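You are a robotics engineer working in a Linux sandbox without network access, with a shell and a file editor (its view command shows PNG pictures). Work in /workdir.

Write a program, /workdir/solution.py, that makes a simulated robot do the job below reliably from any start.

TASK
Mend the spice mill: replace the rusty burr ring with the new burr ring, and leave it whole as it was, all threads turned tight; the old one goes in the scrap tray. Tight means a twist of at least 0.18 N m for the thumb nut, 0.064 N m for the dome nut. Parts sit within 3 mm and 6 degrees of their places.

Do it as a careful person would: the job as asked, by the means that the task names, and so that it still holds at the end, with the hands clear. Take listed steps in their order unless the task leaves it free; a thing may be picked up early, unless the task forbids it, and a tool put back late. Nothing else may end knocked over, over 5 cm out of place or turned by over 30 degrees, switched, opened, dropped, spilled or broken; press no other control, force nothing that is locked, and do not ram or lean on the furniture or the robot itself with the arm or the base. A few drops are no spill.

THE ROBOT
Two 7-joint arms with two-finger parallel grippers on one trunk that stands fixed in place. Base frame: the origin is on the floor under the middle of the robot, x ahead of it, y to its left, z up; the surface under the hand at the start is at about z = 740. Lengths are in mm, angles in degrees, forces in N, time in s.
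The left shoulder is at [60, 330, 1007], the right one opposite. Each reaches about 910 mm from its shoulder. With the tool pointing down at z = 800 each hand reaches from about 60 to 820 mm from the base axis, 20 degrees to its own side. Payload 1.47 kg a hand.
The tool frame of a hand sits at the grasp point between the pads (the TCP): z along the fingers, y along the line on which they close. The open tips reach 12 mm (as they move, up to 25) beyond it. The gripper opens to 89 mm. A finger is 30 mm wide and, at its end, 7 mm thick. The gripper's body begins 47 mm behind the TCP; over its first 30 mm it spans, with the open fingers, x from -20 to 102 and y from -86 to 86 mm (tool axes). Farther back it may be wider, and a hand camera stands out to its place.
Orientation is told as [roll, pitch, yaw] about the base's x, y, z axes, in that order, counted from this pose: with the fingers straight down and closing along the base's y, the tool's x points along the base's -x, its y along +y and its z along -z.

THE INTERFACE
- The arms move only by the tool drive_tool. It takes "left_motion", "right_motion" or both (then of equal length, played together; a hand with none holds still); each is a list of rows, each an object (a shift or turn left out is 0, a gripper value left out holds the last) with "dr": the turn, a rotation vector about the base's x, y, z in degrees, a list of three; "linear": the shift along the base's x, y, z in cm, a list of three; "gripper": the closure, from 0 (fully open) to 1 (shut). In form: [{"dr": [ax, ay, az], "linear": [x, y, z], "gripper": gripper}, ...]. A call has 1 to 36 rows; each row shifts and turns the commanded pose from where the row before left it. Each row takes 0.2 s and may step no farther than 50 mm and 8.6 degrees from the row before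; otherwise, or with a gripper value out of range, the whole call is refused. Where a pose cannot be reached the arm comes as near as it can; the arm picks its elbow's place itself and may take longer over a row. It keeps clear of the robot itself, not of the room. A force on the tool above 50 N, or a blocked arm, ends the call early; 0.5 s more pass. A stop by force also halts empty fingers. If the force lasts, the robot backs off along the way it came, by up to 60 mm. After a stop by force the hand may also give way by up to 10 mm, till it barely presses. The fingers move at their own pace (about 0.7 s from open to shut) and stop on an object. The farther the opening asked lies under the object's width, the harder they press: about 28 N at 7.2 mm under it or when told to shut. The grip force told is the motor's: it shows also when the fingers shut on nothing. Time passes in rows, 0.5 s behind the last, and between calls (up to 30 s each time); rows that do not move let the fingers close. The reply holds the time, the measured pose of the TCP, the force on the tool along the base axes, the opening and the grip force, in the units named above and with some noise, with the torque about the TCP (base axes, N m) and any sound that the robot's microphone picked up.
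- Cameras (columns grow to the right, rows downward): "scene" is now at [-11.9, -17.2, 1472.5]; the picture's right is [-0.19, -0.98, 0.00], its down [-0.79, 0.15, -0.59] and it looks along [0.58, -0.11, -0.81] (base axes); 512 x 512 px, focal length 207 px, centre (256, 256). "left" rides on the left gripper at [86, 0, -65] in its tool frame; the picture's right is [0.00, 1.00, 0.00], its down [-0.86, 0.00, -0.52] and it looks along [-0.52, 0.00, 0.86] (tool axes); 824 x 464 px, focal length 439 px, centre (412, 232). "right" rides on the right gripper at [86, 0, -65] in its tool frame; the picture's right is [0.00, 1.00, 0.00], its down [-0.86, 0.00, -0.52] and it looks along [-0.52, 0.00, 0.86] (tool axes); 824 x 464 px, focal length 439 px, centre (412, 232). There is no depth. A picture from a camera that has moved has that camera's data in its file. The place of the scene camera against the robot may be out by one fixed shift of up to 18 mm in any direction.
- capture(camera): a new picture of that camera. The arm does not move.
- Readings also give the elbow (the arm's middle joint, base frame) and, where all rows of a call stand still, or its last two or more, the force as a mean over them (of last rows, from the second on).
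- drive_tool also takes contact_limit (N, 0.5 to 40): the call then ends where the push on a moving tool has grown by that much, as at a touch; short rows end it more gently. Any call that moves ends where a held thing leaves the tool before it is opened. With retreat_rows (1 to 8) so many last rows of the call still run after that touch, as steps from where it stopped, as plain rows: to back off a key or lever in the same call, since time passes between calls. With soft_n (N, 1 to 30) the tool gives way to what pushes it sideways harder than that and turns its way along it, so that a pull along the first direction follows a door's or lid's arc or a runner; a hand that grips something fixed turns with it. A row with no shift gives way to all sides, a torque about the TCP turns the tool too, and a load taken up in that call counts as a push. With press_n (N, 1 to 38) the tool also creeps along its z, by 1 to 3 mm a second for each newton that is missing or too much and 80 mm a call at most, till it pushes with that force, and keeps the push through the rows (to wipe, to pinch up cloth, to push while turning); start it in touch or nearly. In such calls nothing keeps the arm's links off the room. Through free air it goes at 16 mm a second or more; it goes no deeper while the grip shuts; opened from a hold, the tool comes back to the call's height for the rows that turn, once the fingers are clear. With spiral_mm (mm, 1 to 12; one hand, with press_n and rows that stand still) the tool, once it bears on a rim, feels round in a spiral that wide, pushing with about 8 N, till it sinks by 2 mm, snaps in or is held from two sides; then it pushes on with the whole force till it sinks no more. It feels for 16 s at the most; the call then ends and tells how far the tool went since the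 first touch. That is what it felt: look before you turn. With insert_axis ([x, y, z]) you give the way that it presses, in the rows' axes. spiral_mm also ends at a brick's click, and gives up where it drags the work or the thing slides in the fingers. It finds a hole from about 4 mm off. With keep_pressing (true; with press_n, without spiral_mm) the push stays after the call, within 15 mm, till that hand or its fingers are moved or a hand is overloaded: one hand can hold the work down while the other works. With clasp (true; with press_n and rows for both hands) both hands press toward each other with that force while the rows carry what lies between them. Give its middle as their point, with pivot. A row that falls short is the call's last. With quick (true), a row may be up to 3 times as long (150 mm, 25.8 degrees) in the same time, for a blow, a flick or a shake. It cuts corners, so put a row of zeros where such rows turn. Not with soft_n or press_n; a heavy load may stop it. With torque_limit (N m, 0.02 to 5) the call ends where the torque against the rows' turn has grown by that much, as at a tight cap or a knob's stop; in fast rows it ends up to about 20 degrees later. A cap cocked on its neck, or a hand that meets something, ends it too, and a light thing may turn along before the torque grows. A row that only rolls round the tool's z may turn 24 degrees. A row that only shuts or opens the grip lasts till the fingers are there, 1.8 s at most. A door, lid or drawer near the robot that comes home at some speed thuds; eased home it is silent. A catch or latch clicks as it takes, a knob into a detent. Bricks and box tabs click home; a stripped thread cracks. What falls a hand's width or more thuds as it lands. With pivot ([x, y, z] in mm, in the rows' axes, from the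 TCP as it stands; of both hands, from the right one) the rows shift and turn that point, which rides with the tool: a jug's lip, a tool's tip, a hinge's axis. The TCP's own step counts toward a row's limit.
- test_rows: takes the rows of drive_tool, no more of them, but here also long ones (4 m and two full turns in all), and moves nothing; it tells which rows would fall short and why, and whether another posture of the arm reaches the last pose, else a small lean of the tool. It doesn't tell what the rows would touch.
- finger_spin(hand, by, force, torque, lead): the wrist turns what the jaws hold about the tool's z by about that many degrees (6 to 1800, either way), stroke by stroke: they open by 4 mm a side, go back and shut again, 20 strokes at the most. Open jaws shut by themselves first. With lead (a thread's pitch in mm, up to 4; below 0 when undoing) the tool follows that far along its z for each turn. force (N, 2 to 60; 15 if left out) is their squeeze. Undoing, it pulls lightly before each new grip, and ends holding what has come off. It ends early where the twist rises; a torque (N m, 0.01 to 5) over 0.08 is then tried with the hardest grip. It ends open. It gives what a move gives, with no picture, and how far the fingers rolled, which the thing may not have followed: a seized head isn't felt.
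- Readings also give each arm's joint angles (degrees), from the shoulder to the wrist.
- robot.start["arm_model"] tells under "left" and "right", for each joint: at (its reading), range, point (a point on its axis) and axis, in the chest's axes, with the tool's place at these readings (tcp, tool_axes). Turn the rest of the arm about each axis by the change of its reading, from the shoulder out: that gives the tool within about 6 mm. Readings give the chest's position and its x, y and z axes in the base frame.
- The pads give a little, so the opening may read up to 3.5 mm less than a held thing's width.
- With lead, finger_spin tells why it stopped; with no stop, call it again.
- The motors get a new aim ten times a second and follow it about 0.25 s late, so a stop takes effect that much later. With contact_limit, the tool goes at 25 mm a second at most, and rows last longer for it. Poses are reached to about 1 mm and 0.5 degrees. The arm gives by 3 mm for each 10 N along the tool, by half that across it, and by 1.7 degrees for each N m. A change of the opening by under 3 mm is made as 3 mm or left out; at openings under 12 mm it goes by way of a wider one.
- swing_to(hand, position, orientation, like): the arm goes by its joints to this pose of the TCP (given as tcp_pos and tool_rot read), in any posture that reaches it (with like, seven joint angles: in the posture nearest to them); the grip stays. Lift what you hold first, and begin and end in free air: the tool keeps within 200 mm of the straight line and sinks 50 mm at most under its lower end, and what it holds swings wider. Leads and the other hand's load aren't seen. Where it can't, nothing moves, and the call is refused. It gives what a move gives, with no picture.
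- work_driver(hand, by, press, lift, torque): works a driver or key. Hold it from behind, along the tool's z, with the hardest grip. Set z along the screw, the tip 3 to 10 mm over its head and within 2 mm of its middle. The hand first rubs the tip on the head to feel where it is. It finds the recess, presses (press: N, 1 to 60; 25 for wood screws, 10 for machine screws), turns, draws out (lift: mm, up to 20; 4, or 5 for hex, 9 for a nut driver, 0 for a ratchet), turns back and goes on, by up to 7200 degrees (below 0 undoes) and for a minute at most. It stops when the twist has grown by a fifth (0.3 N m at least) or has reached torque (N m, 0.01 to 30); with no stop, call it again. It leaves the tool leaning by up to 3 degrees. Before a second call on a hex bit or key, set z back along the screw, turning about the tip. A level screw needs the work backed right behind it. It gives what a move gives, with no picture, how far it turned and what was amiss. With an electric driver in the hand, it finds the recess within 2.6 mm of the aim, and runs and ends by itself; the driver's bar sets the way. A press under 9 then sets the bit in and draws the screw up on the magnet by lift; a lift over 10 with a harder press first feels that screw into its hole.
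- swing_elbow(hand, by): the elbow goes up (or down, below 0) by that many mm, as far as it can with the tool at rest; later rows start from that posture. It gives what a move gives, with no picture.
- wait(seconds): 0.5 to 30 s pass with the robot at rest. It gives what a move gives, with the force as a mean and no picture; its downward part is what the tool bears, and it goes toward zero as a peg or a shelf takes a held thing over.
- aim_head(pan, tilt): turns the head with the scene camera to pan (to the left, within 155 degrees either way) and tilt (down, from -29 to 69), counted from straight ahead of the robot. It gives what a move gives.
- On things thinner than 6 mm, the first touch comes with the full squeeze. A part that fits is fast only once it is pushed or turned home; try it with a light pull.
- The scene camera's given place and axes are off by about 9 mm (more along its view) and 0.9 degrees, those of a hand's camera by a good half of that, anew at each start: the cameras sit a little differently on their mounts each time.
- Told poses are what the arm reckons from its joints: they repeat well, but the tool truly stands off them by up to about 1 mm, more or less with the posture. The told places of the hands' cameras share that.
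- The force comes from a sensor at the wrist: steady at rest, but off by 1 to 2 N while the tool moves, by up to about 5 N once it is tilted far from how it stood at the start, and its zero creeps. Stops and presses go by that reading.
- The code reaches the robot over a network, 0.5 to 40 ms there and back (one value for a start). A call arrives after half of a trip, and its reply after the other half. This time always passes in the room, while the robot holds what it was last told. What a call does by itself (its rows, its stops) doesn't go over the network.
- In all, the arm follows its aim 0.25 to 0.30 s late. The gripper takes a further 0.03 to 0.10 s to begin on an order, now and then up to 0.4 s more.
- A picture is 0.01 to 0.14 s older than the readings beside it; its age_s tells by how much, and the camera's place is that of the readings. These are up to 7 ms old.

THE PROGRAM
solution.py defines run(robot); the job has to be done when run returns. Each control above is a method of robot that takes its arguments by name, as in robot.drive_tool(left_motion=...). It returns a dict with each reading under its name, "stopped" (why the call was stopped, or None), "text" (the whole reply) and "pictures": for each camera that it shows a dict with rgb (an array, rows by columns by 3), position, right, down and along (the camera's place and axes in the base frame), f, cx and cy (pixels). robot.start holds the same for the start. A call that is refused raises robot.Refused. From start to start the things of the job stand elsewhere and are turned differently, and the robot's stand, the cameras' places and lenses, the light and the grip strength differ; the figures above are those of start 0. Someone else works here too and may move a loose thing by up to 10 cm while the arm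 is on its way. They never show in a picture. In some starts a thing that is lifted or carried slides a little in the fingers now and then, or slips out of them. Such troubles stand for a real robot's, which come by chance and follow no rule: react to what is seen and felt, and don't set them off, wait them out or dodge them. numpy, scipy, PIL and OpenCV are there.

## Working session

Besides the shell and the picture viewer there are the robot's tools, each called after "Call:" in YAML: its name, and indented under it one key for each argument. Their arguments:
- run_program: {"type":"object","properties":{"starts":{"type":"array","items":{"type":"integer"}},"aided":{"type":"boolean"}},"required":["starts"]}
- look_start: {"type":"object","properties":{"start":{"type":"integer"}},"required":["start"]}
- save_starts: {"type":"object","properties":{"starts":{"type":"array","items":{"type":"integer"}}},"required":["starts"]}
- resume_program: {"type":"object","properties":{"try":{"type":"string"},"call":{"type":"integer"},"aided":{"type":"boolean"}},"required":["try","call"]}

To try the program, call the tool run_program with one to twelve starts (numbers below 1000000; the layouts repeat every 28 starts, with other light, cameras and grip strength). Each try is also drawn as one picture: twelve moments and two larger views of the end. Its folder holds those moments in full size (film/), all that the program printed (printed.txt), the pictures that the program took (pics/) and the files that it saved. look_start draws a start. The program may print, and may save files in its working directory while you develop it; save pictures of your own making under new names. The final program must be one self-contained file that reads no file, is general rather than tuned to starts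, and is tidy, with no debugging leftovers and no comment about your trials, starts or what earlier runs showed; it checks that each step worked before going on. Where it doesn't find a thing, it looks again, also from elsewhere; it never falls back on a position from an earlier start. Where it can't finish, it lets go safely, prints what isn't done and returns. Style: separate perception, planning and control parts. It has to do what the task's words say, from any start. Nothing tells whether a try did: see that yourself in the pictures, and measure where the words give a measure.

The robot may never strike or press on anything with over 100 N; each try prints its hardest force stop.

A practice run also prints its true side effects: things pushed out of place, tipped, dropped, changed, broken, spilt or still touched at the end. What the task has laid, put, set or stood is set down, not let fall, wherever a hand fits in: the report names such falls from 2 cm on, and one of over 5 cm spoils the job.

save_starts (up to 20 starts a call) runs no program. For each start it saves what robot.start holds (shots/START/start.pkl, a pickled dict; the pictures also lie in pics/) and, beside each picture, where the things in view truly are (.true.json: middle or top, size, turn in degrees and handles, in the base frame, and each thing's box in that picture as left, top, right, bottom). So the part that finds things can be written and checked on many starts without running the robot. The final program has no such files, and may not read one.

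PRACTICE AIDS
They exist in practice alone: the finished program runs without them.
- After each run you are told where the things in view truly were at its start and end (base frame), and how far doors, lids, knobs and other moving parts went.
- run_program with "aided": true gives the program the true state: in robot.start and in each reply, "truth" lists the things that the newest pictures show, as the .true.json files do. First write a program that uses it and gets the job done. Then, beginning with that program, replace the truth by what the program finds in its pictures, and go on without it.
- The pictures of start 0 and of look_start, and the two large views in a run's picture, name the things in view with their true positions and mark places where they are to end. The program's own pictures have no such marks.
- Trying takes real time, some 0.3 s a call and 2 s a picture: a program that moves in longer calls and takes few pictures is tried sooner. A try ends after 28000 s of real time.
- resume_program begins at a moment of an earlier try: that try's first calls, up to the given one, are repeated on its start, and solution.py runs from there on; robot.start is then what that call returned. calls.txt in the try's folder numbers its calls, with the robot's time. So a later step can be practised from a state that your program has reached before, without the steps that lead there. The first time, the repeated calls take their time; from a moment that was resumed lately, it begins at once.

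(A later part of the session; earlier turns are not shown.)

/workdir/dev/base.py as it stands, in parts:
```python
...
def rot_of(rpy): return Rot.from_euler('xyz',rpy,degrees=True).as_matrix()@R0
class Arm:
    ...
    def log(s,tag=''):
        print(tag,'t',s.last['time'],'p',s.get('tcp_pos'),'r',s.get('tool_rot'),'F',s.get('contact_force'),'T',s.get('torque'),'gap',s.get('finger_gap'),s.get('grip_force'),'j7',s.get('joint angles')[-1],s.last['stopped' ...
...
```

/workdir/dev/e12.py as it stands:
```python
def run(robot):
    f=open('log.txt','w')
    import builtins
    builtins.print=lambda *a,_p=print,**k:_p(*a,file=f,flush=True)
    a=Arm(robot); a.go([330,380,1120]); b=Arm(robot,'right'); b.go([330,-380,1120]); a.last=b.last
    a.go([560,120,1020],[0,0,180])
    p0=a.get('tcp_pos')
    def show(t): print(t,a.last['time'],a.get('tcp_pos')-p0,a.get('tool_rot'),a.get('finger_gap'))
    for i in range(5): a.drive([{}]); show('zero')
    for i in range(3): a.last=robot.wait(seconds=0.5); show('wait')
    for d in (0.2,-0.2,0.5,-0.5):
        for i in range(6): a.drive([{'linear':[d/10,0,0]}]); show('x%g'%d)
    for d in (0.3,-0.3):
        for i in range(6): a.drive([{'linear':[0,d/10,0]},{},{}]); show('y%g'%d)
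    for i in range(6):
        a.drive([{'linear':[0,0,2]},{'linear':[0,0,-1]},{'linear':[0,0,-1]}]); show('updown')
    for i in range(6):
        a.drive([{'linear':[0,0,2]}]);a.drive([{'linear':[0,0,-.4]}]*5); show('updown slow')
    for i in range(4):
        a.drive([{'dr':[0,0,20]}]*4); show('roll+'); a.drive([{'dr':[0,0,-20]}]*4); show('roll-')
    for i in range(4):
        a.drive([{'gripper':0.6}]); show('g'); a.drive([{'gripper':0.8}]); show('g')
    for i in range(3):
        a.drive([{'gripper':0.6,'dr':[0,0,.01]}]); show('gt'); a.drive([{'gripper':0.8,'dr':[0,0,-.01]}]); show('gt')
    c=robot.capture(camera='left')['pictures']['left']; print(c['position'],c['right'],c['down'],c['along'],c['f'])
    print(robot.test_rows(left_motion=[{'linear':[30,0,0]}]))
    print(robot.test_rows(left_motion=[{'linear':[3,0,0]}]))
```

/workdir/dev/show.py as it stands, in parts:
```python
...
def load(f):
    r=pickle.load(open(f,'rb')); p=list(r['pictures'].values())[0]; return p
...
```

View /workdir/dev/v.png

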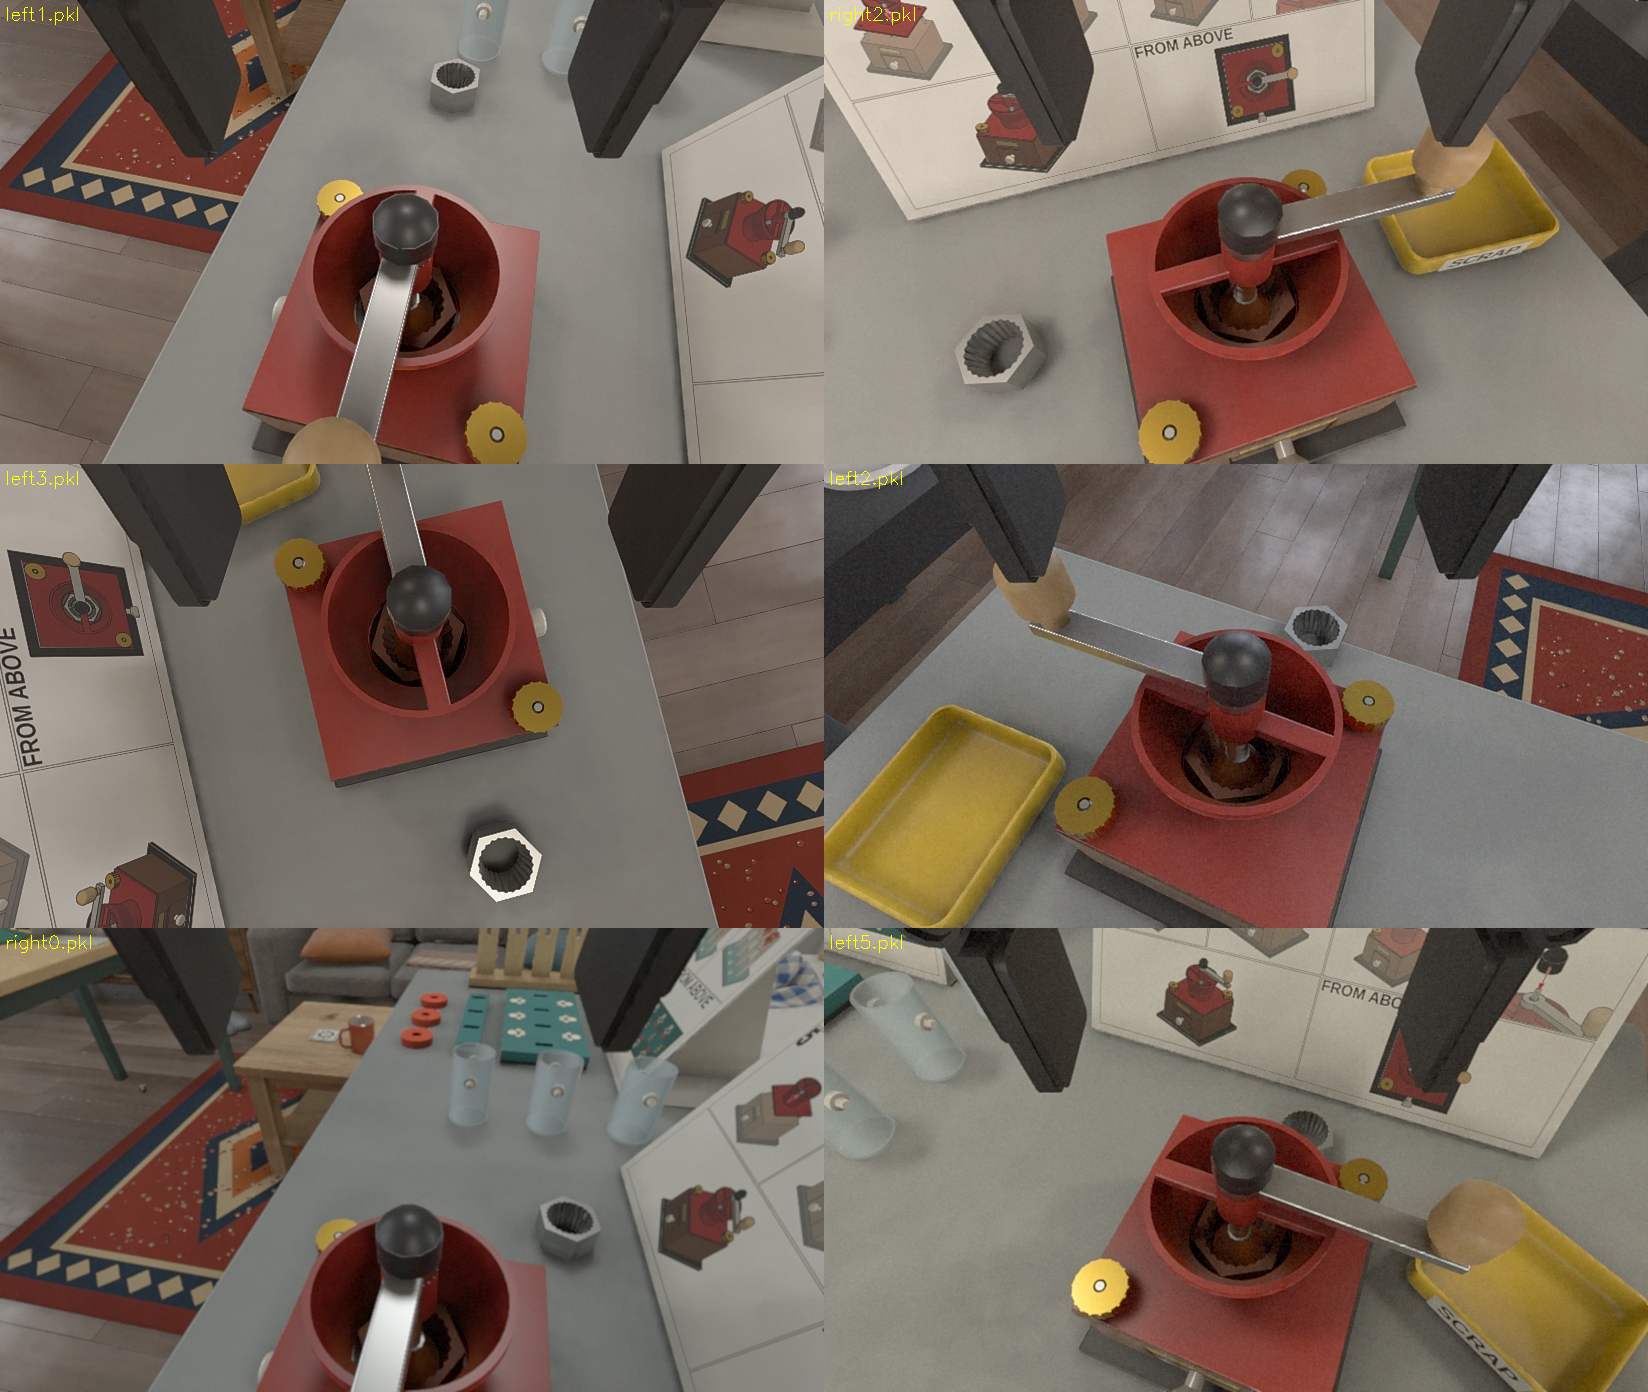

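```bash
mkdir -p /workdir/src; cd /workdir; python3 - <<'E'
import pickle
r=pickle.load(open('runs/014_start1/left2.pkl','rb'))
p=r['pictures']['left']; print({k:(v if k!='rgb' else v.shape) for k,v in p.items()}); print(r['state']['left_tcp_pos'],r['state']['left_tool_rot'])
import sys; sys.path.insert(0,'dev')
from base import *
np.set_printoptions(precision=4)
for i in range(6):
    r=pickle.load(open(f'runs/014_start1/left{i}.pkl','rb')); p=r['pictures']['left']
    R=rot_of(r['state']['left_tool_rot']); print(R.T@(np.array(p['position'])-r['state']['left_tcp_pos']),R.T@p['along'],R.T@p['right'])
E
cat > src/a_geometry.py <<'E'
"""Mends the spice mill: takes it apart, swaps the burr ring and puts it together again.

Parts of this file: geometry and the shapes of things, perception, planning, control, and the job.
Lengths are in mm, angles in degrees, forces in N; poses are 4 x 4 matrices.
"""
import itertools

import cv2
import numpy as np
from scipy import ndimage
from scipy.spatial.transform import Rotation

# ======================================================================================
# Geometry
# ======================================================================================

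UP = np.array([0.0, 0.0, 1.0])


def pose(position=(0, 0, 0), rotation=None):
    result = np.eye(4)
    result[:3, 3] = position
    if rotation is not None:
        result[:3, :3] = rotation
    return result


def shift(x=0.0, y=0.0, z=0.0):
    return pose((x, y, z))


def turn(axis, degrees):
    """A turn about 'x', 'y', 'z' or a unit vector through the origin."""
    axis = np.eye(3)['xyz'.index(axis)] if isinstance(axis, str) else np.asarray(axis, float)
    return pose(rotation=cv2.Rodrigues(axis * np.radians(degrees))[0])


def inverse(frame):
    return pose(-frame[:3, :3].T @ frame[:3, 3], frame[:3, :3].T)


def apply(frame, points):
    return np.asarray(points, float) @ frame[:3, :3].T + frame[:3, 3]


def nudge(step):
    """The pose of a small motion: a shift and a rotation vector in radians."""
    return pose(step[:3], cv2.Rodrigues(np.array(step[3:], float))[0])


def turn_between(first, second):
    """The rotation vector, in degrees and base axes, from one pose to another."""
    return Rotation.from_matrix(second[:3, :3] @ first[:3, :3].T).as_rotvec(degrees=True)


def distance(first, second):
    return float(np.linalg.norm(first[:3, 3] - second[:3, 3]))


def wrap(degrees, period=360.0):
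    return (degrees + period / 2) % period - period / 2


def bearing(vector):
    return float(np.degrees(np.arctan2(vector[1], vector[0])))


def heading(degrees):
    return np.array([np.cos(np.radians(degrees)), np.sin(np.radians(degrees)), 0.0])


def yaw_of(frame):
    return bearing(frame[:3, 1]) - 90


def tilt_of(frame):
    return float(np.degrees(np.arccos(np.clip(frame[2, 2], -1, 1))))


def upright(position, yaw=0.0):
    return pose(position) @ turn('z', yaw)


def attitude(yaw, lean=0.0):
    """The tool pointing down, with its body leant toward the yaw and its camera on the other side."""
    return turn('z', yaw) @ turn('y', lean + 180)


def circle(radius, corners=48, phase=0.0):
    angles = np.radians(phase + np.arange(corners) * 360 / corners)
    return np.reshape(radius, (-1, 1)) * np.column_stack([np.cos(angles), np.sin(angles)])


def hexagon(across_flats, corners=6):
    """A hexagon with flats facing +x and -x, drawn with a multiple of six points."""
    angles = 30 + np.arange(corners) * 360 / corners
    return circle(across_flats / 2 / np.cos(np.radians(wrap(angles, 60))), corners, 30)


def rectangle(x0, x1, y0, y1):
    return np.array([[x1, y0], [x1, y1], [x0, y1], [x0, y0]], float)


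class Shape:
    """A surface of flat faces, with each edge and the normals of the two faces that meet in it."""

    def __init__(self, triangles, edges, normals):
        self.triangles, self.edges, self.normals = triangles, edges, normals

    def __add__(self, other):
        return Shape(np.concatenate([self.triangles, other.triangles]), np.concatenate([self.edges, other.edges]),
                     np.concatenate([self.normals, other.normals]))

    def placed(self, frame):
        return Shape(apply(frame, self.triangles), apply(frame, self.edges), self.normals @ frame[:3, :3].T)

    def outline(self, eye, crease=40.0):
        """The edges that draw the shape for an eye: its silhouette and the creases that face the eye."""
        facing = np.einsum('nkj,nj->nk', self.normals, eye - self.edges.mean(1)) > 0
        sharp = np.sum(self.normals[:, 0] * self.normals[:, 1], 1) < np.cos(np.radians(crease))
        return self.edges[(facing[:, 0] != facing[:, 1]) | (sharp & facing.all(1))]


def loft(loops, hollow=False):
    """A solid through (outline, height) loops that go up its outside, and down its bore if it is hollow."""
    rings = [np.column_stack([outline, np.full(len(outline), float(z))]) for outline, z in loops]
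    if hollow:
        rings = [rings[-1]] + rings + [rings[0]]
    else:
        rings = [np.broadcast_to(rings[0].mean(0), rings[0].shape)] + rings
        rings.append(np.broadcast_to(rings[-1].mean(0), rings[-1].shape))
    rings = np.array(rings)
    ahead = np.roll(rings, -1, 1)
    a, b, c, d = rings[:-1], ahead[:-1], ahead[1:], rings[1:]
    normals = np.cross(c - a, d - b)
    normals /= np.linalg.norm(normals, axis=2, keepdims=True)
    first = 1 if hollow else 0
    edges = [np.stack([a[1:], b[1:]], 2), np.stack([a[first:], d[first:]], 2)]
    sides = [np.stack([normals[:-1], normals[1:]], 2), np.stack([normals, np.roll(normals, 1, 1)], 2)[first:]]
    triangles = np.concatenate([np.stack(corners, 2)[first:] for corners in ((a, b, c), (a, c, d))]).reshape(-1, 3, 3)
    areas = np.linalg.norm(np.cross(triangles[:, 1] - triangles[:, 0], triangles[:, 2] - triangles[:, 0]), axis=1)
    return Shape(triangles[areas > 1e-6], np.concatenate(edges).reshape(-1, 2, 3),
                 np.concatenate(sides).reshape(-1, 2, 3))


def lathe(profile, corners=32, hollow=False):
    return loft([(circle(radius, corners), z) for radius, z in profile], hollow)


def prism(outline, z0, z1):
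    return loft([(outline, z0), (outline, z1)])
E
cat > src/c_vision.py <<'E'


# ======================================================================================
# Perception: pictures, and the fitting of shapes to their edges
# ======================================================================================

CAMERA_MOUNT = shift(86, 0, -65) @ turn('y', -31.0) @ turn('z', 90)


class Camera:
    """A camera, and how it truly sits against where it is told to be."""

    def __init__(self):
        self.error = np.eye(4)
        self.calibrated = False


class View:
    """One picture with its camera's pose, and the fingers that hide a part of it."""

    def __init__(self, picture, camera, gap=None):
        axes = np.column_stack([picture['right'], picture['down'], picture['along']])
        self.told = pose(picture['position'], Rotation.from_matrix(axes).as_matrix())
        self.camera = camera
        self.focal = float(picture['f'])
        self.centre = np.array([picture['cx'], picture['cy']], float) - 0.5
        self.rgb = np.asarray(picture['rgb'], np.uint8)
        self.size = np.array(self.rgb.shape[1::-1])
        self.tool = self.told @ inverse(CAMERA_MOUNT)
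        self.fingers = None if gap is None else finger_shape(gap).placed(self.tool)
        self.tones = tones_of(self.rgb)

    @property
    def pose(self):
        return self.told @ self.camera.error

    @property
    def eye(self):
        return self.pose[:3, 3]

    def project(self, points):
        local = apply(inverse(self.pose), points)
        return local[..., :2] / np.maximum(local[..., 2:], 1.0) * self.focal + self.centre

    def contains(self, pixels, border=4):
        return np.all((pixels >= border) & (pixels <= self.size - 1 - border), -1)

    def on_plane(self, pixels, z):
        """Where the rays through these pixels meet a level plane."""
        flat = (np.asarray(pixels, float) - self.centre) / self.focal
        rays = np.concatenate([flat, np.ones_like(flat[..., :1])], -1) @ self.pose[:3, :3].T
        return self.eye + rays * (z - self.eye[2]) / np.minimum(rays[..., 2:], -1e-3)

    def hidden(self, points, shapes, slack=1.0):
        """Which points lie behind one of the shapes or behind the fingers."""
        triangles = np.concatenate([shape.triangles for shape in [*shapes, self.fingers] if shape is not None])
        triangles = triangles - self.eye
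        normals = np.cross(triangles[:, 1] - triangles[:, 0], triangles[:, 2] - triangles[:, 0])
        offsets = np.sum(normals * triangles[:, 0], 1)
        triangles, normals, offsets = (values[offsets < 0] for values in (triangles, normals, offsets))
        rays = points - self.eye
        rays *= 1 - slack / np.linalg.norm(rays, axis=1, keepdims=True)
        covered = rays @ normals.T < offsets
        for k in range(3):
            covered &= rays @ np.cross(triangles[:, k], triangles[:, k - 1]).T >= 0
        return covered.any(1)


def tones_of(rgb):
    """Lightness and two colour differences, on a scale that shade and exposure change little."""
    logs = np.log(cv2.GaussianBlur(rgb.astype(np.float32), (0, 0), 0.7) + 14)
    red, green, blue = np.moveaxis(logs, 2, 0)
    return np.dstack([(red + green + blue) / 3, 0.9 * (red - green), 0.6 * (green - blue)])


def sample(image, pixels):
    """Reads an image between its pixels."""
    flat = np.asarray(pixels, np.float32).reshape(-1, 2)
    rows = np.concatenate([flat, np.zeros((-len(flat) % 256, 2), np.float32)]).reshape(-1, 256, 2)
    values = cv2.remap(image, rows, None, cv2.INTER_LINEAR, borderMode=cv2.BORDER_REPLICATE)
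    return values.reshape(-1, *image.shape[2:])[:len(flat)].reshape(*pixels.shape[:-1], *image.shape[2:])


class Trace:
    """Points along those edges of a shape that a view shows, in the shape's own frame."""

    def __init__(self, view, shape, frame, others=(), spacing=4.0):
        self.view = view
        edges = shape.outline(apply(inverse(frame), view.eye))
        ends = view.project(apply(frame, edges))
        lengths = np.minimum(np.linalg.norm(ends[:, 1] - ends[:, 0], axis=1), 800)
        reached = np.cumsum(lengths)
        marks = np.arange(spacing / 2, reached[-1], spacing)
        index = np.searchsorted(reached, marks)
        along = edges[index, 1] - edges[index, 0]
        points = edges[index, 1] - along * ((reached[index] - marks) / lengths[index])[:, None]
        placed = apply(frame, points)
        shown = view.contains(view.project(placed))
        shown[shown] = ~view.hidden(placed[shown], [shape.placed(frame), *others])
        self.points = points[shown]
        self.tangents = (along / np.linalg.norm(along, axis=1, keepdims=True))[shown]

    def __len__(self):
        return len(self.points)

    def pixels(self, frame):
        """Where the points fall in the picture, and the directions across their edges."""
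        pixels = self.view.project(apply(frame, self.points))
        along = self.view.project(apply(frame, self.points + 0.2 * self.tangents)) - pixels
        along /= np.linalg.norm(along, axis=1, keepdims=True) + 1e-9
        return pixels, along[:, ::-1] * [1, -1]

    def edge_profiles(self, frame, reach):
        """The strength of edges at every half pixel across each point's edge."""
        pixels, across = self.pixels(frame)
        offsets = np.arange(-reach - 1, reach + 1.01, 0.5)
        lines = pixels[:, None] + offsets[:, None] * across[:, None]
        tones = sum(sample(self.view.tones, lines + side * (across[:, None, ::-1] * [1, -1])) for side in (-1, 0, 1))
        return offsets[2:-2], np.linalg.norm(tones[:, 4:] - tones[:, :-4], axis=2) / 3

    def match(self, frame, reach):
        """Finds each point's nearest clear edge; keeps its line in the picture and a weight."""
        pixels, self.across = self.pixels(frame)
        offsets, strength = self.edge_profiles(frame, reach + 0.5)
        before, here, after = strength[:, :-2], strength[:, 1:-1], strength[:, 2:]
        clear = here ** 2 / (here ** 2 + EDGE_CONTRAST ** 2) * ((here >= before) & (here > after))
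        best = np.argmax(clear * np.exp(-0.5 * (offsets[1:-1] / (0.7 * reach)) ** 2), 1)
        rows = np.arange(len(best))
        before, here, after = before[rows, best], here[rows, best], after[rows, best]
        found = offsets[1:-1][best] + 0.25 * (before - after) / np.minimum(before - 2 * here + after, -1e-6)
        self.weights = clear[rows, best]
        self.levels = np.sum(pixels * self.across, 1) + np.where(self.weights > 0, found, 0)

    def misses(self, frame):
        return np.sum(self.view.project(apply(frame, self.points)) * self.across, 1) - self.levels

    def support(self, frame):
        """For each point, from 0 to 1, how clearly an edge passes through it."""
        self.match(frame, 2.5)
        return self.weights * np.exp(-0.5 * (self.misses(frame) / 0.9) ** 2)


EDGE_CONTRAST = 0.06


def robust_step(misses, count, weights, scale, stiffness):
    """A few rounds of reweighted least squares on count small parameters, each held by a spring."""
    base = misses(np.zeros(count))
    slopes = np.column_stack([(misses(1e-3 * unit) - base) / 1e-3 for unit in np.eye(count)])
    springs, rest = stiffness
    step = np.zeros(count)
    for _ in range(5):
        trust = weights / (1 + ((base + slopes @ step) / scale) ** 2) ** 2
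        normal = slopes.T @ (slopes * trust[:, None]) + np.diag(springs)
        step = np.linalg.solve(normal, springs * rest - slopes.T @ (trust * base))
    return step
E
cat > dev/geo.py <<'E'
import sys,pickle,glob
sys.path.insert(0,'/workdir/dev')
import numpy as np
def lib(*parts):
    g={}
    for p in parts:
        f=glob.glob('/workdir/src/%s_*.py'%p)[0]; exec(compile(open(f).read(),f,'exec'),g)
    return g
def crop(im,c,half,sc,flip=True,gamma=0.7):
    import cv2
    M=np.array([[sc,0,(half-c[0])*sc],[0,sc,(half-c[1])*sc]],float)
    o=cv2.warpAffine(im,M,(int(2*half*sc),int(2*half*sc)),flags=cv2.INTER_CUBIC)
    return (255*(o/255.)**gamma).astype(np.uint8),M
def overlay(view,pixsets,c=None,half=100,sc=4,gamma=0.7,flip=True):
    import cv2
    if c is None: c=np.concatenate(pixsets).mean(0)
    o,M=crop(view.rgb,c,half,sc,gamma=gamma)
    cols=[(0,255,0),(0,255,255),(255,255,0),(255,0,255)]
    for i,px in enumerate(pixsets):
        for q in px@M[:,:2].T+M[:,2]:
            cv2.circle(o,(int(round(q[0]*16)),int(round(q[1]*16))),14,cols[i%4],-1,cv2.LINE_AA,4)
    return o[::-1,::-1].copy() if flip else o
def mont(ims,cols,out='/workdir/dev/v.png'):
    import cv2
    ims=list(ims)
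    while len(ims)%cols: ims.append(np.zeros_like(ims[0]))
    cv2.imwrite(out,np.vstack([np.hstack(ims[i:i+cols]) for i in range(0,len(ims),cols)])[:,:,::-1])
np.set_printoptions(suppress=True,precision=2,linewidth=200)
E
python3 - <<'E'
import sys; sys.path.insert(0,'/workdir/dev')
from geo import *
import cv2
def ld(f): r=pickle.load(open('/workdir/runs/'+f+'.pkl','rb')); return list(r['pictures'].values())[0]['rgb']
ims=[]
for f,c,h in (('008_start0/f',(824-420,464-170),100),('011_start0/h0',(824-420,464-230),80),('011_start0/r0',(824-415,464-260),100),('014_start1/left1',(824-497,464-420),50),('014_start17/left2',(824-230,464-140),70),('012_start0/b2',(824-425,464-100),110)):
    o,M=crop(ld(f),c,h,270/h,gamma=0.6); ims.append(o[::-1,::-1][:538,:538])
mont(ims,3)
E
```

```text
{'position': array([ 576.3,  -63.3, 1039.9]), 'right': array([-0.973 , -0.2311,  0.0045]), 'down': array([-0.1957,  0.8341,  0.5158]), 'along': array([-0.1229,  0.5009, -0.8568]), 'f': 438.8, 'cx': 412.0, 'cy': 232.0, 'age_s': 0.039, 'rgb': (464, 824, 3)}
[555.4, 20.1, 974.8] [0.3, 0.2, 103.3]
[ 85.2302   0.1827 -64.8513] [-0.5164  0.0007  0.8564] [-0.0005  1.     -0.0011]
[ 85.3795   0.0679 -64.6497] [-0.5174  0.0016  0.8558] [ 0.0003  1.     -0.0017]
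[ 86.1979  -0.814  -64.8047] [-0.5187 -0.0001  0.855 ] [0.0011 1.0001 0.0007]
[ 86.9484  -0.6022 -64.3762] [-0.5182 -0.0008  0.8553] [-0.0002  0.9999  0.001 ]
[ 87.1952   0.0216 -64.7   ] [-0.5171 -0.0011  0.8558] [0.0005 1.     0.0017]
[ 86.2992   0.9751 -64.8018] [-0.5157  0.0013  0.8568] [ 0.001   0.9999 -0.0009]
```

View /workdir/dev/v.png

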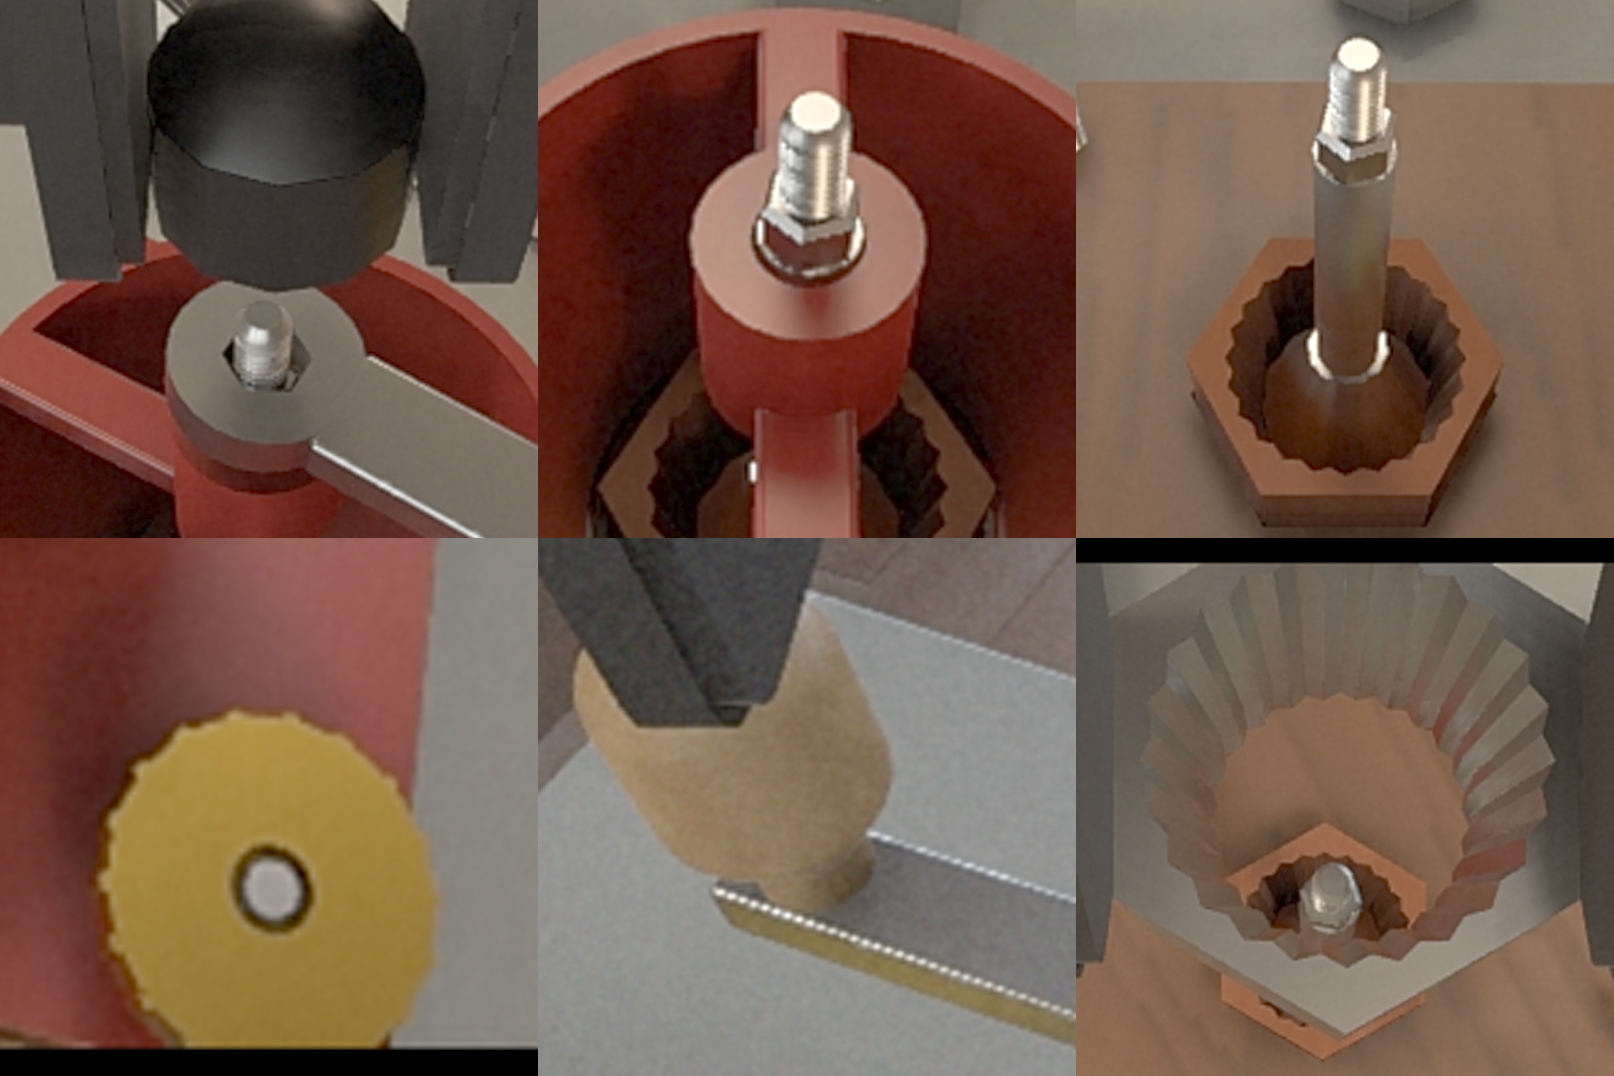

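```bash
cd /workdir; python3 - <<'E'
import pickle,sys; sys.path.insert(0,'dev')
from base import *
np.set_printoptions(precision=3)
for i in range(0,28,2):
    s=pickle.load(open(f'shots/{i}/start.pkl','rb')); o=[]
    for h in ('left','right'):
        p=s['pictures'][h]; R=rot_of(s[h+'_tool_rot']); o+=[(R.T@(np.array(p['position'])-s[h+'_tcp_pos'])).round(1),R.T@p['along']]
    print(i,*o)
E
```

```text
0 [ 86.5   0.7 -64.7] [-0.517  0.     0.856] [ 86.3  -0.3 -64.5] [-0.517  0.     0.856]
2 [ 86.8  -0.9 -64.6] [-0.518 -0.001  0.855] [ 86.1   0.6 -64.6] [-0.519 -0.001  0.855]
4 [ 85.7   0.2 -64.7] [-0.518 -0.001  0.856] [ 86.5  -0.3 -64.8] [-0.517  0.001  0.856]
6 [ 85.7   0.  -65. ] [-0.517 -0.001  0.856] [ 86.5   0.  -64.8] [-0.517 -0.001  0.856]
8 [ 86.4  -1.  -65. ] [-0.517  0.001  0.856] [ 86.8   0.5 -64.4] [-0.518  0.     0.855]
10 [ 87.1   0.5 -64.4] [-0.516  0.     0.857] [ 85.9   0.3 -64.8] [-0.516 -0.     0.857]
12 [ 89.5  -0.7 -62.7] [-0.517  0.     0.856] [ 86.5   0.5 -64.8] [-0.517 -0.     0.856]
14 [ 86.6   0.5 -64.8] [-0.519  0.     0.855] [ 86.   -0.2 -64.6] [-0.518  0.     0.855]
16 [ 86.8   0.8 -65. ] [-0.516 -0.001  0.857] [ 85.8  -0.1 -64.6] [-0.517 -0.001  0.856]
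18 [ 87.1   0.5 -64.5] [-0.519  0.     0.855] [ 85.9  -0.1 -64.7] [-0.518  0.001  0.855]
20 [ 85.6   0.6 -64.7] [-0.517  0.002  0.856] [ 86.6  -0.5 -64.9] [-0.517  0.001  0.856]
22 [ 86.9   0.6 -64.9] [-0.518 -0.     0.856] [ 85.9  -0.2 -64.4] [-0.517 -0.     0.856]
24 [ 86.9   0.3 -65. ] [-0.517  0.002  0.856] [ 85.9   0.1 -64.6] [-0.517  0.001  0.856]
26 [ 85.4  -0.3 -64.8] [-0.515 -0.001  0.857] [ 86.9  -0.1 -64.5] [-0.516 -0.     0.857]
```

```bash
cd /workdir; cat > dev/dims.py <<'E'
from geo import *
g=lib('a','c'); globals().update(g)
def finger_shape(gap):
    tip=np.interp(gap,[0,14,25,36,49,67,89],[24.3,25.4,25.1,24.5,23.2,19.4,12.2])
    s=None
    for side in (1,-1):
        def rect(x,i,o): 
            y=sorted([side*(gap/2+i),side*(gap/2+o)]); return rectangle(-x,x,*y)
        f=loft([(rect(19,-2,24),tip-75),(rect(18,-2,16),tip-30),(rect(17,-2,9),tip+2)])
        s=f if s is None else s+f
    return s
g['finger_shape']=finger_shape
D=dict(pw=65,pt=4,hr=4,fo0=30,fz=26,fo1=42.5,fh=58,fi1=40,fi0=27.5,bw=5,bz1=57.9,bz0=50,br=11,bb=48,bt=72,bore=5.5,
 nb=7,nz=5,nr=12.7,nh=14,ni=3.4, dr=12.3,dz=11,dh=20,
 hub=11,hh=7,cw=7,c0=.5,c1=6.5,cl=88,kx=81,kr=12,kn=6.5,k0=12,k1=18,k2=32,kt=40,
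 bp=80,bph=6,ww=66,st=52,sr=3,sh=18,
 sp=5,hx=8,hz0=84,hz1=91,tip=102.5,tr=3,
 ra=44,rh=26,ri1=17.5,ri0=14.5)
def hopper(d):
    s=prism(rectangle(-d['pw'],d['pw'],-d['pw'],d['pw']),0,d['pt'])
    s+=lathe([(d['fo0'],d['pt']),(d['fo0'],d['fz']),(d['fo1'],d['fh']),(d['fi1'],d['fh']),(d['fi0'],d['fz']),(d['fi0'],d['pt'])],48,True)
    s+=prism(rectangle(-40,40,-d['bw'],d['bw']),d['bz0'],d['bz1'])
    s+=lathe([(d['br'],d['bb']),(d['br'],d['bt']),(d['bore'],d['bt']),(d['bore'],d['bb'])],32,True)
    return s
def thumb(d): return lathe([(d['nb'],0),(d['nb'],d['nz']),(d['nr'],d['nz']),(d['nr'],d['nh']),(d['ni'],d['nh']),(d['ni'],0)],36,True)
def dome(d): return lathe([(d['dr'],0)]+[(d['dr']*np.cos(a),d['dz']+(d['dh']-d['dz'])*np.sin(a)) for a in np.radians([0,15,30,45,60,75,85])],24)
def crank(d):
    s=loft([(circle(d['hub'],24,30),0),(circle(d['hub'],24,30),d['hh']),(hexagon(8.8,24),d['hh']),(hexagon(8.8,24),0)],True)
    s+=prism(rectangle(-d['cl'],-8,-d['cw'],d['cw']),d['c0'],d['c1'])
    s+=lathe([(d['kn'],d['c1']),(d['kn'],d['k0']),(d['kr'],d['k1']),(d['kr'],d['k2'])]+[(d['kr']*np.cos(a),d['k2']+(d['kt']-d['k2'])*np.sin(a)) for a in np.radians([25,50,75])],24).placed(shift(-d['kx']))
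    return s
def box(d):
    s=prism(rectangle(-d['bp'],d['bp'],-d['bp'],d['bp']),-82,-82+d['bph'])+prism(rectangle(-d['ww'],d['ww'],-d['ww'],d['ww']),-82+d['bph'],0)
    for k in (1,-1): s+=lathe([(d['sr'],0),(d['sr'],d['sh']-1),(d['sr']-1,d['sh'])],16).placed(shift(k*d['st'],k*d['st']))
    return s
def mill(d):
    return hopper(d)+box(d)+thumb(d).placed(shift(d['st'],d['st'],d['pt']))+thumb(d).placed(shift(-d['st'],-d['st'],d['pt']))+dome(d).placed(shift(0,0,79))+crank(d).placed(shift(0,0,72.3)@turn('y',-3))
def load(f,cam):
    r=pickle.load(open(f,'rb')); h=list(r['pictures'])[0]
    v=View(r['pictures'][h],cam,r['state'][h+'_finger_gap']); v.truth=r['truth']; return v
def best_shift(t,frame,reach=30):
    px,n=t.pixels(frame); v=t.view
    tones=cv2.GaussianBlur(v.tones,(0,0),1.2)
    gx=cv2.Sobel(tones,-1,1,0)/4; gy=cv2.Sobel(tones,-1,0,1)/4
    o=np.stack(np.meshgrid(np.arange(-reach,reach+1,2.),np.arange(-reach,reach+1,2.)),-1).reshape(-1,2)
    P=px[None,::2]+o[:,None]; n=n[::2]
    e=np.sum((sample(gx,P)*n[:,:1]+sample(gy,P)*n[:,1:])**2,-1)
    s=(e/(e+.05**2)).mean(1); return o[s.argmax()],s.max()
def fit_view(v,shape,frame):
    t=Trace(v,shape,frame); o,s=best_shift(t,frame)
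    depth=apply(inverse(v.pose),apply(frame,t.points))[:,2].mean()
    frame=pose(v.pose[:3,:2]@o*depth/v.focal)@frame
    t=Trace(v,shape,frame)
    for reach in (6,5,4,3,3,2):
        t.match(frame,reach)
        st=robust_step(lambda x:t.misses(frame@nudge(x)),6,t.weights,reach/2.5,(np.array([.1,.1,.1,3e3,3e3,3e3]),np.zeros(6)))
        frame=frame@nudge(st)
    return t,frame
def bundle(views,shape,frame):
    cam=views[0].camera; ts=[]
    for v in views: ts.append(fit_view(v,shape,frame)[0])
    for it,reach in enumerate((20,8,3,2,2,2)):
        if it==2: ts=[Trace(v,shape,frame) for v in views]
        if it>=2:
            for t in ts: t.match(frame,reach)
        e0=cam.error
        def m(x):
            cam.error=e0@nudge(x[:6]); f=frame@nudge(x[6:]); return np.concatenate([t.misses(f) for t in ts])
        st=robust_step(m,12,np.concatenate([t.weights for t in ts]),reach/2.5,(np.full(12,1e-3),np.zeros(12)))
        cam.error=e0@nudge(st[:6]); frame=frame@nudge(st[6:])
    return ts,frame
def vec(T): return np.r_[T[:3,3],Rotation.from_matrix(T[:3,:3]).as_rotvec(degrees=True)]
if __name__=='__main__':
    import time
    S=mill(D); print(len(S.triangles))
    for st in (1,4,16,17,22,26):
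      for h in ('left','right'):
        t0=time.time(); cam=Camera(); vs=[load(f'/workdir/runs/014_start{st}/{h}{i}.pkl',cam) for i in range(7)]
        c=[t for v in vs for t in v.truth if t['name']=='hopper'][0]['centre']
        ts,F=bundle(vs,S,shift(c[0],c[1],822))
        print(st,h,'cam',vec(cam.error),'mill',vec(F)-[c[0],c[1],822,0,0,0],np.array([t.support(F).mean() for t in ts]),round(time.time()-t0,1))
        if st==1 and h=='left': mont([overlay(t.view,[t.pixels(F)[0]],half=170,sc=2.4) for t in ts[1:5]],2)
E
cd dev; python3 dims.py
```

```text
2880
1 left cam [-1.72  4.75 -4.92 -0.04 -0.11  0.21] mill [ 1.3   0.53  0.8   0.04 -0.14 -0.28] [0.66 0.62 0.58 0.68 0.6  0.55 0.52] 0.9
1 right cam [-2.74 -5.38  0.31  0.36 -0.14 -0.48] mill [-0.16  0.3   1.17  0.05 -0.07  0.06] [0.51 0.61 0.55 0.65 0.6  0.55 0.64] 0.9
4 left cam [ 3.01  4.5  -3.78 -0.33 -0.32 -0.56] mill [ 0.66 -0.71  0.07 -0.31  0.11  0.34] [0.55 0.55 0.5  0.59 0.51 0.52 0.46] 0.8
4 right cam [ 2.86  2.01 -5.58  0.3   0.79 -0.48] mill [-0.54 -0.95 -1.76 -0.33 -0.02  0.26] [0.59 0.55 0.55 0.7  0.56 0.57 0.64] 0.8
16 left cam [ 3.25  3.09  9.61 -0.38  0.14 -0.01] mill [-0.79 -0.25 -0.9  -0.03  0.05 -0.36] [0.63 0.55 0.56 0.69 0.6  0.54 0.55] 0.8
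16 right cam [2.68 0.39 6.49 0.29 0.03 0.07] mill [-0.34  0.34 -0.93  0.09 -0.43 -0.17] [0.46 0.53 0.59 0.57 0.51 0.51 0.54] 0.7
17 left cam [ 2.73 -2.87  3.16  0.02 -0.37  0.78] mill [ 0.86  0.16  0.42 -0.1  -0.02 -0.4 ] [0.61 0.56 0.61 0.67 0.62 0.54 0.45] 0.9
17 right cam [-4.76  4.59  1.27 -0.45  0.42  0.02] mill [-0.27 -0.33  0.64 -0.08 -0.18  0.01] [0.57 0.62 0.56 0.69 0.59 0.57 0.63] 0.8
22 left cam [ 1.25  2.14  4.02 -0.19 -0.17  0.23] mill [-0.1   0.4  -0.09 -0.2  -0.02 -0.22] [0.67 0.57 0.61 0.73 0.62 0.59 0.51] 0.9
22 right cam [-0.63 -1.97 -2.59  0.27 -0.16  0.44] mill [ 0.38  0.08 -0.1  -0.01  0.01  0.07] [0.53 0.54 0.51 0.57 0.54 0.5  0.54] 0.8
26 left cam [ -2.71  11.64 -11.79   0.87   1.49  -2.69] mill [-0.84 -1.41  7.6  -0.72 -0.37  2.88] [0.4  0.36 0.45 0.47 0.48 0.48 0.39] 0.8
26 right cam [ 0.37  6.33 -1.81 -0.2   0.4   0.45] mill [-0.62 -0.22 -0.5  -0.15 -0.12  0.22] [0.44 0.55 0.53 0.66 0.56 0.53 0.55] 0.9
```

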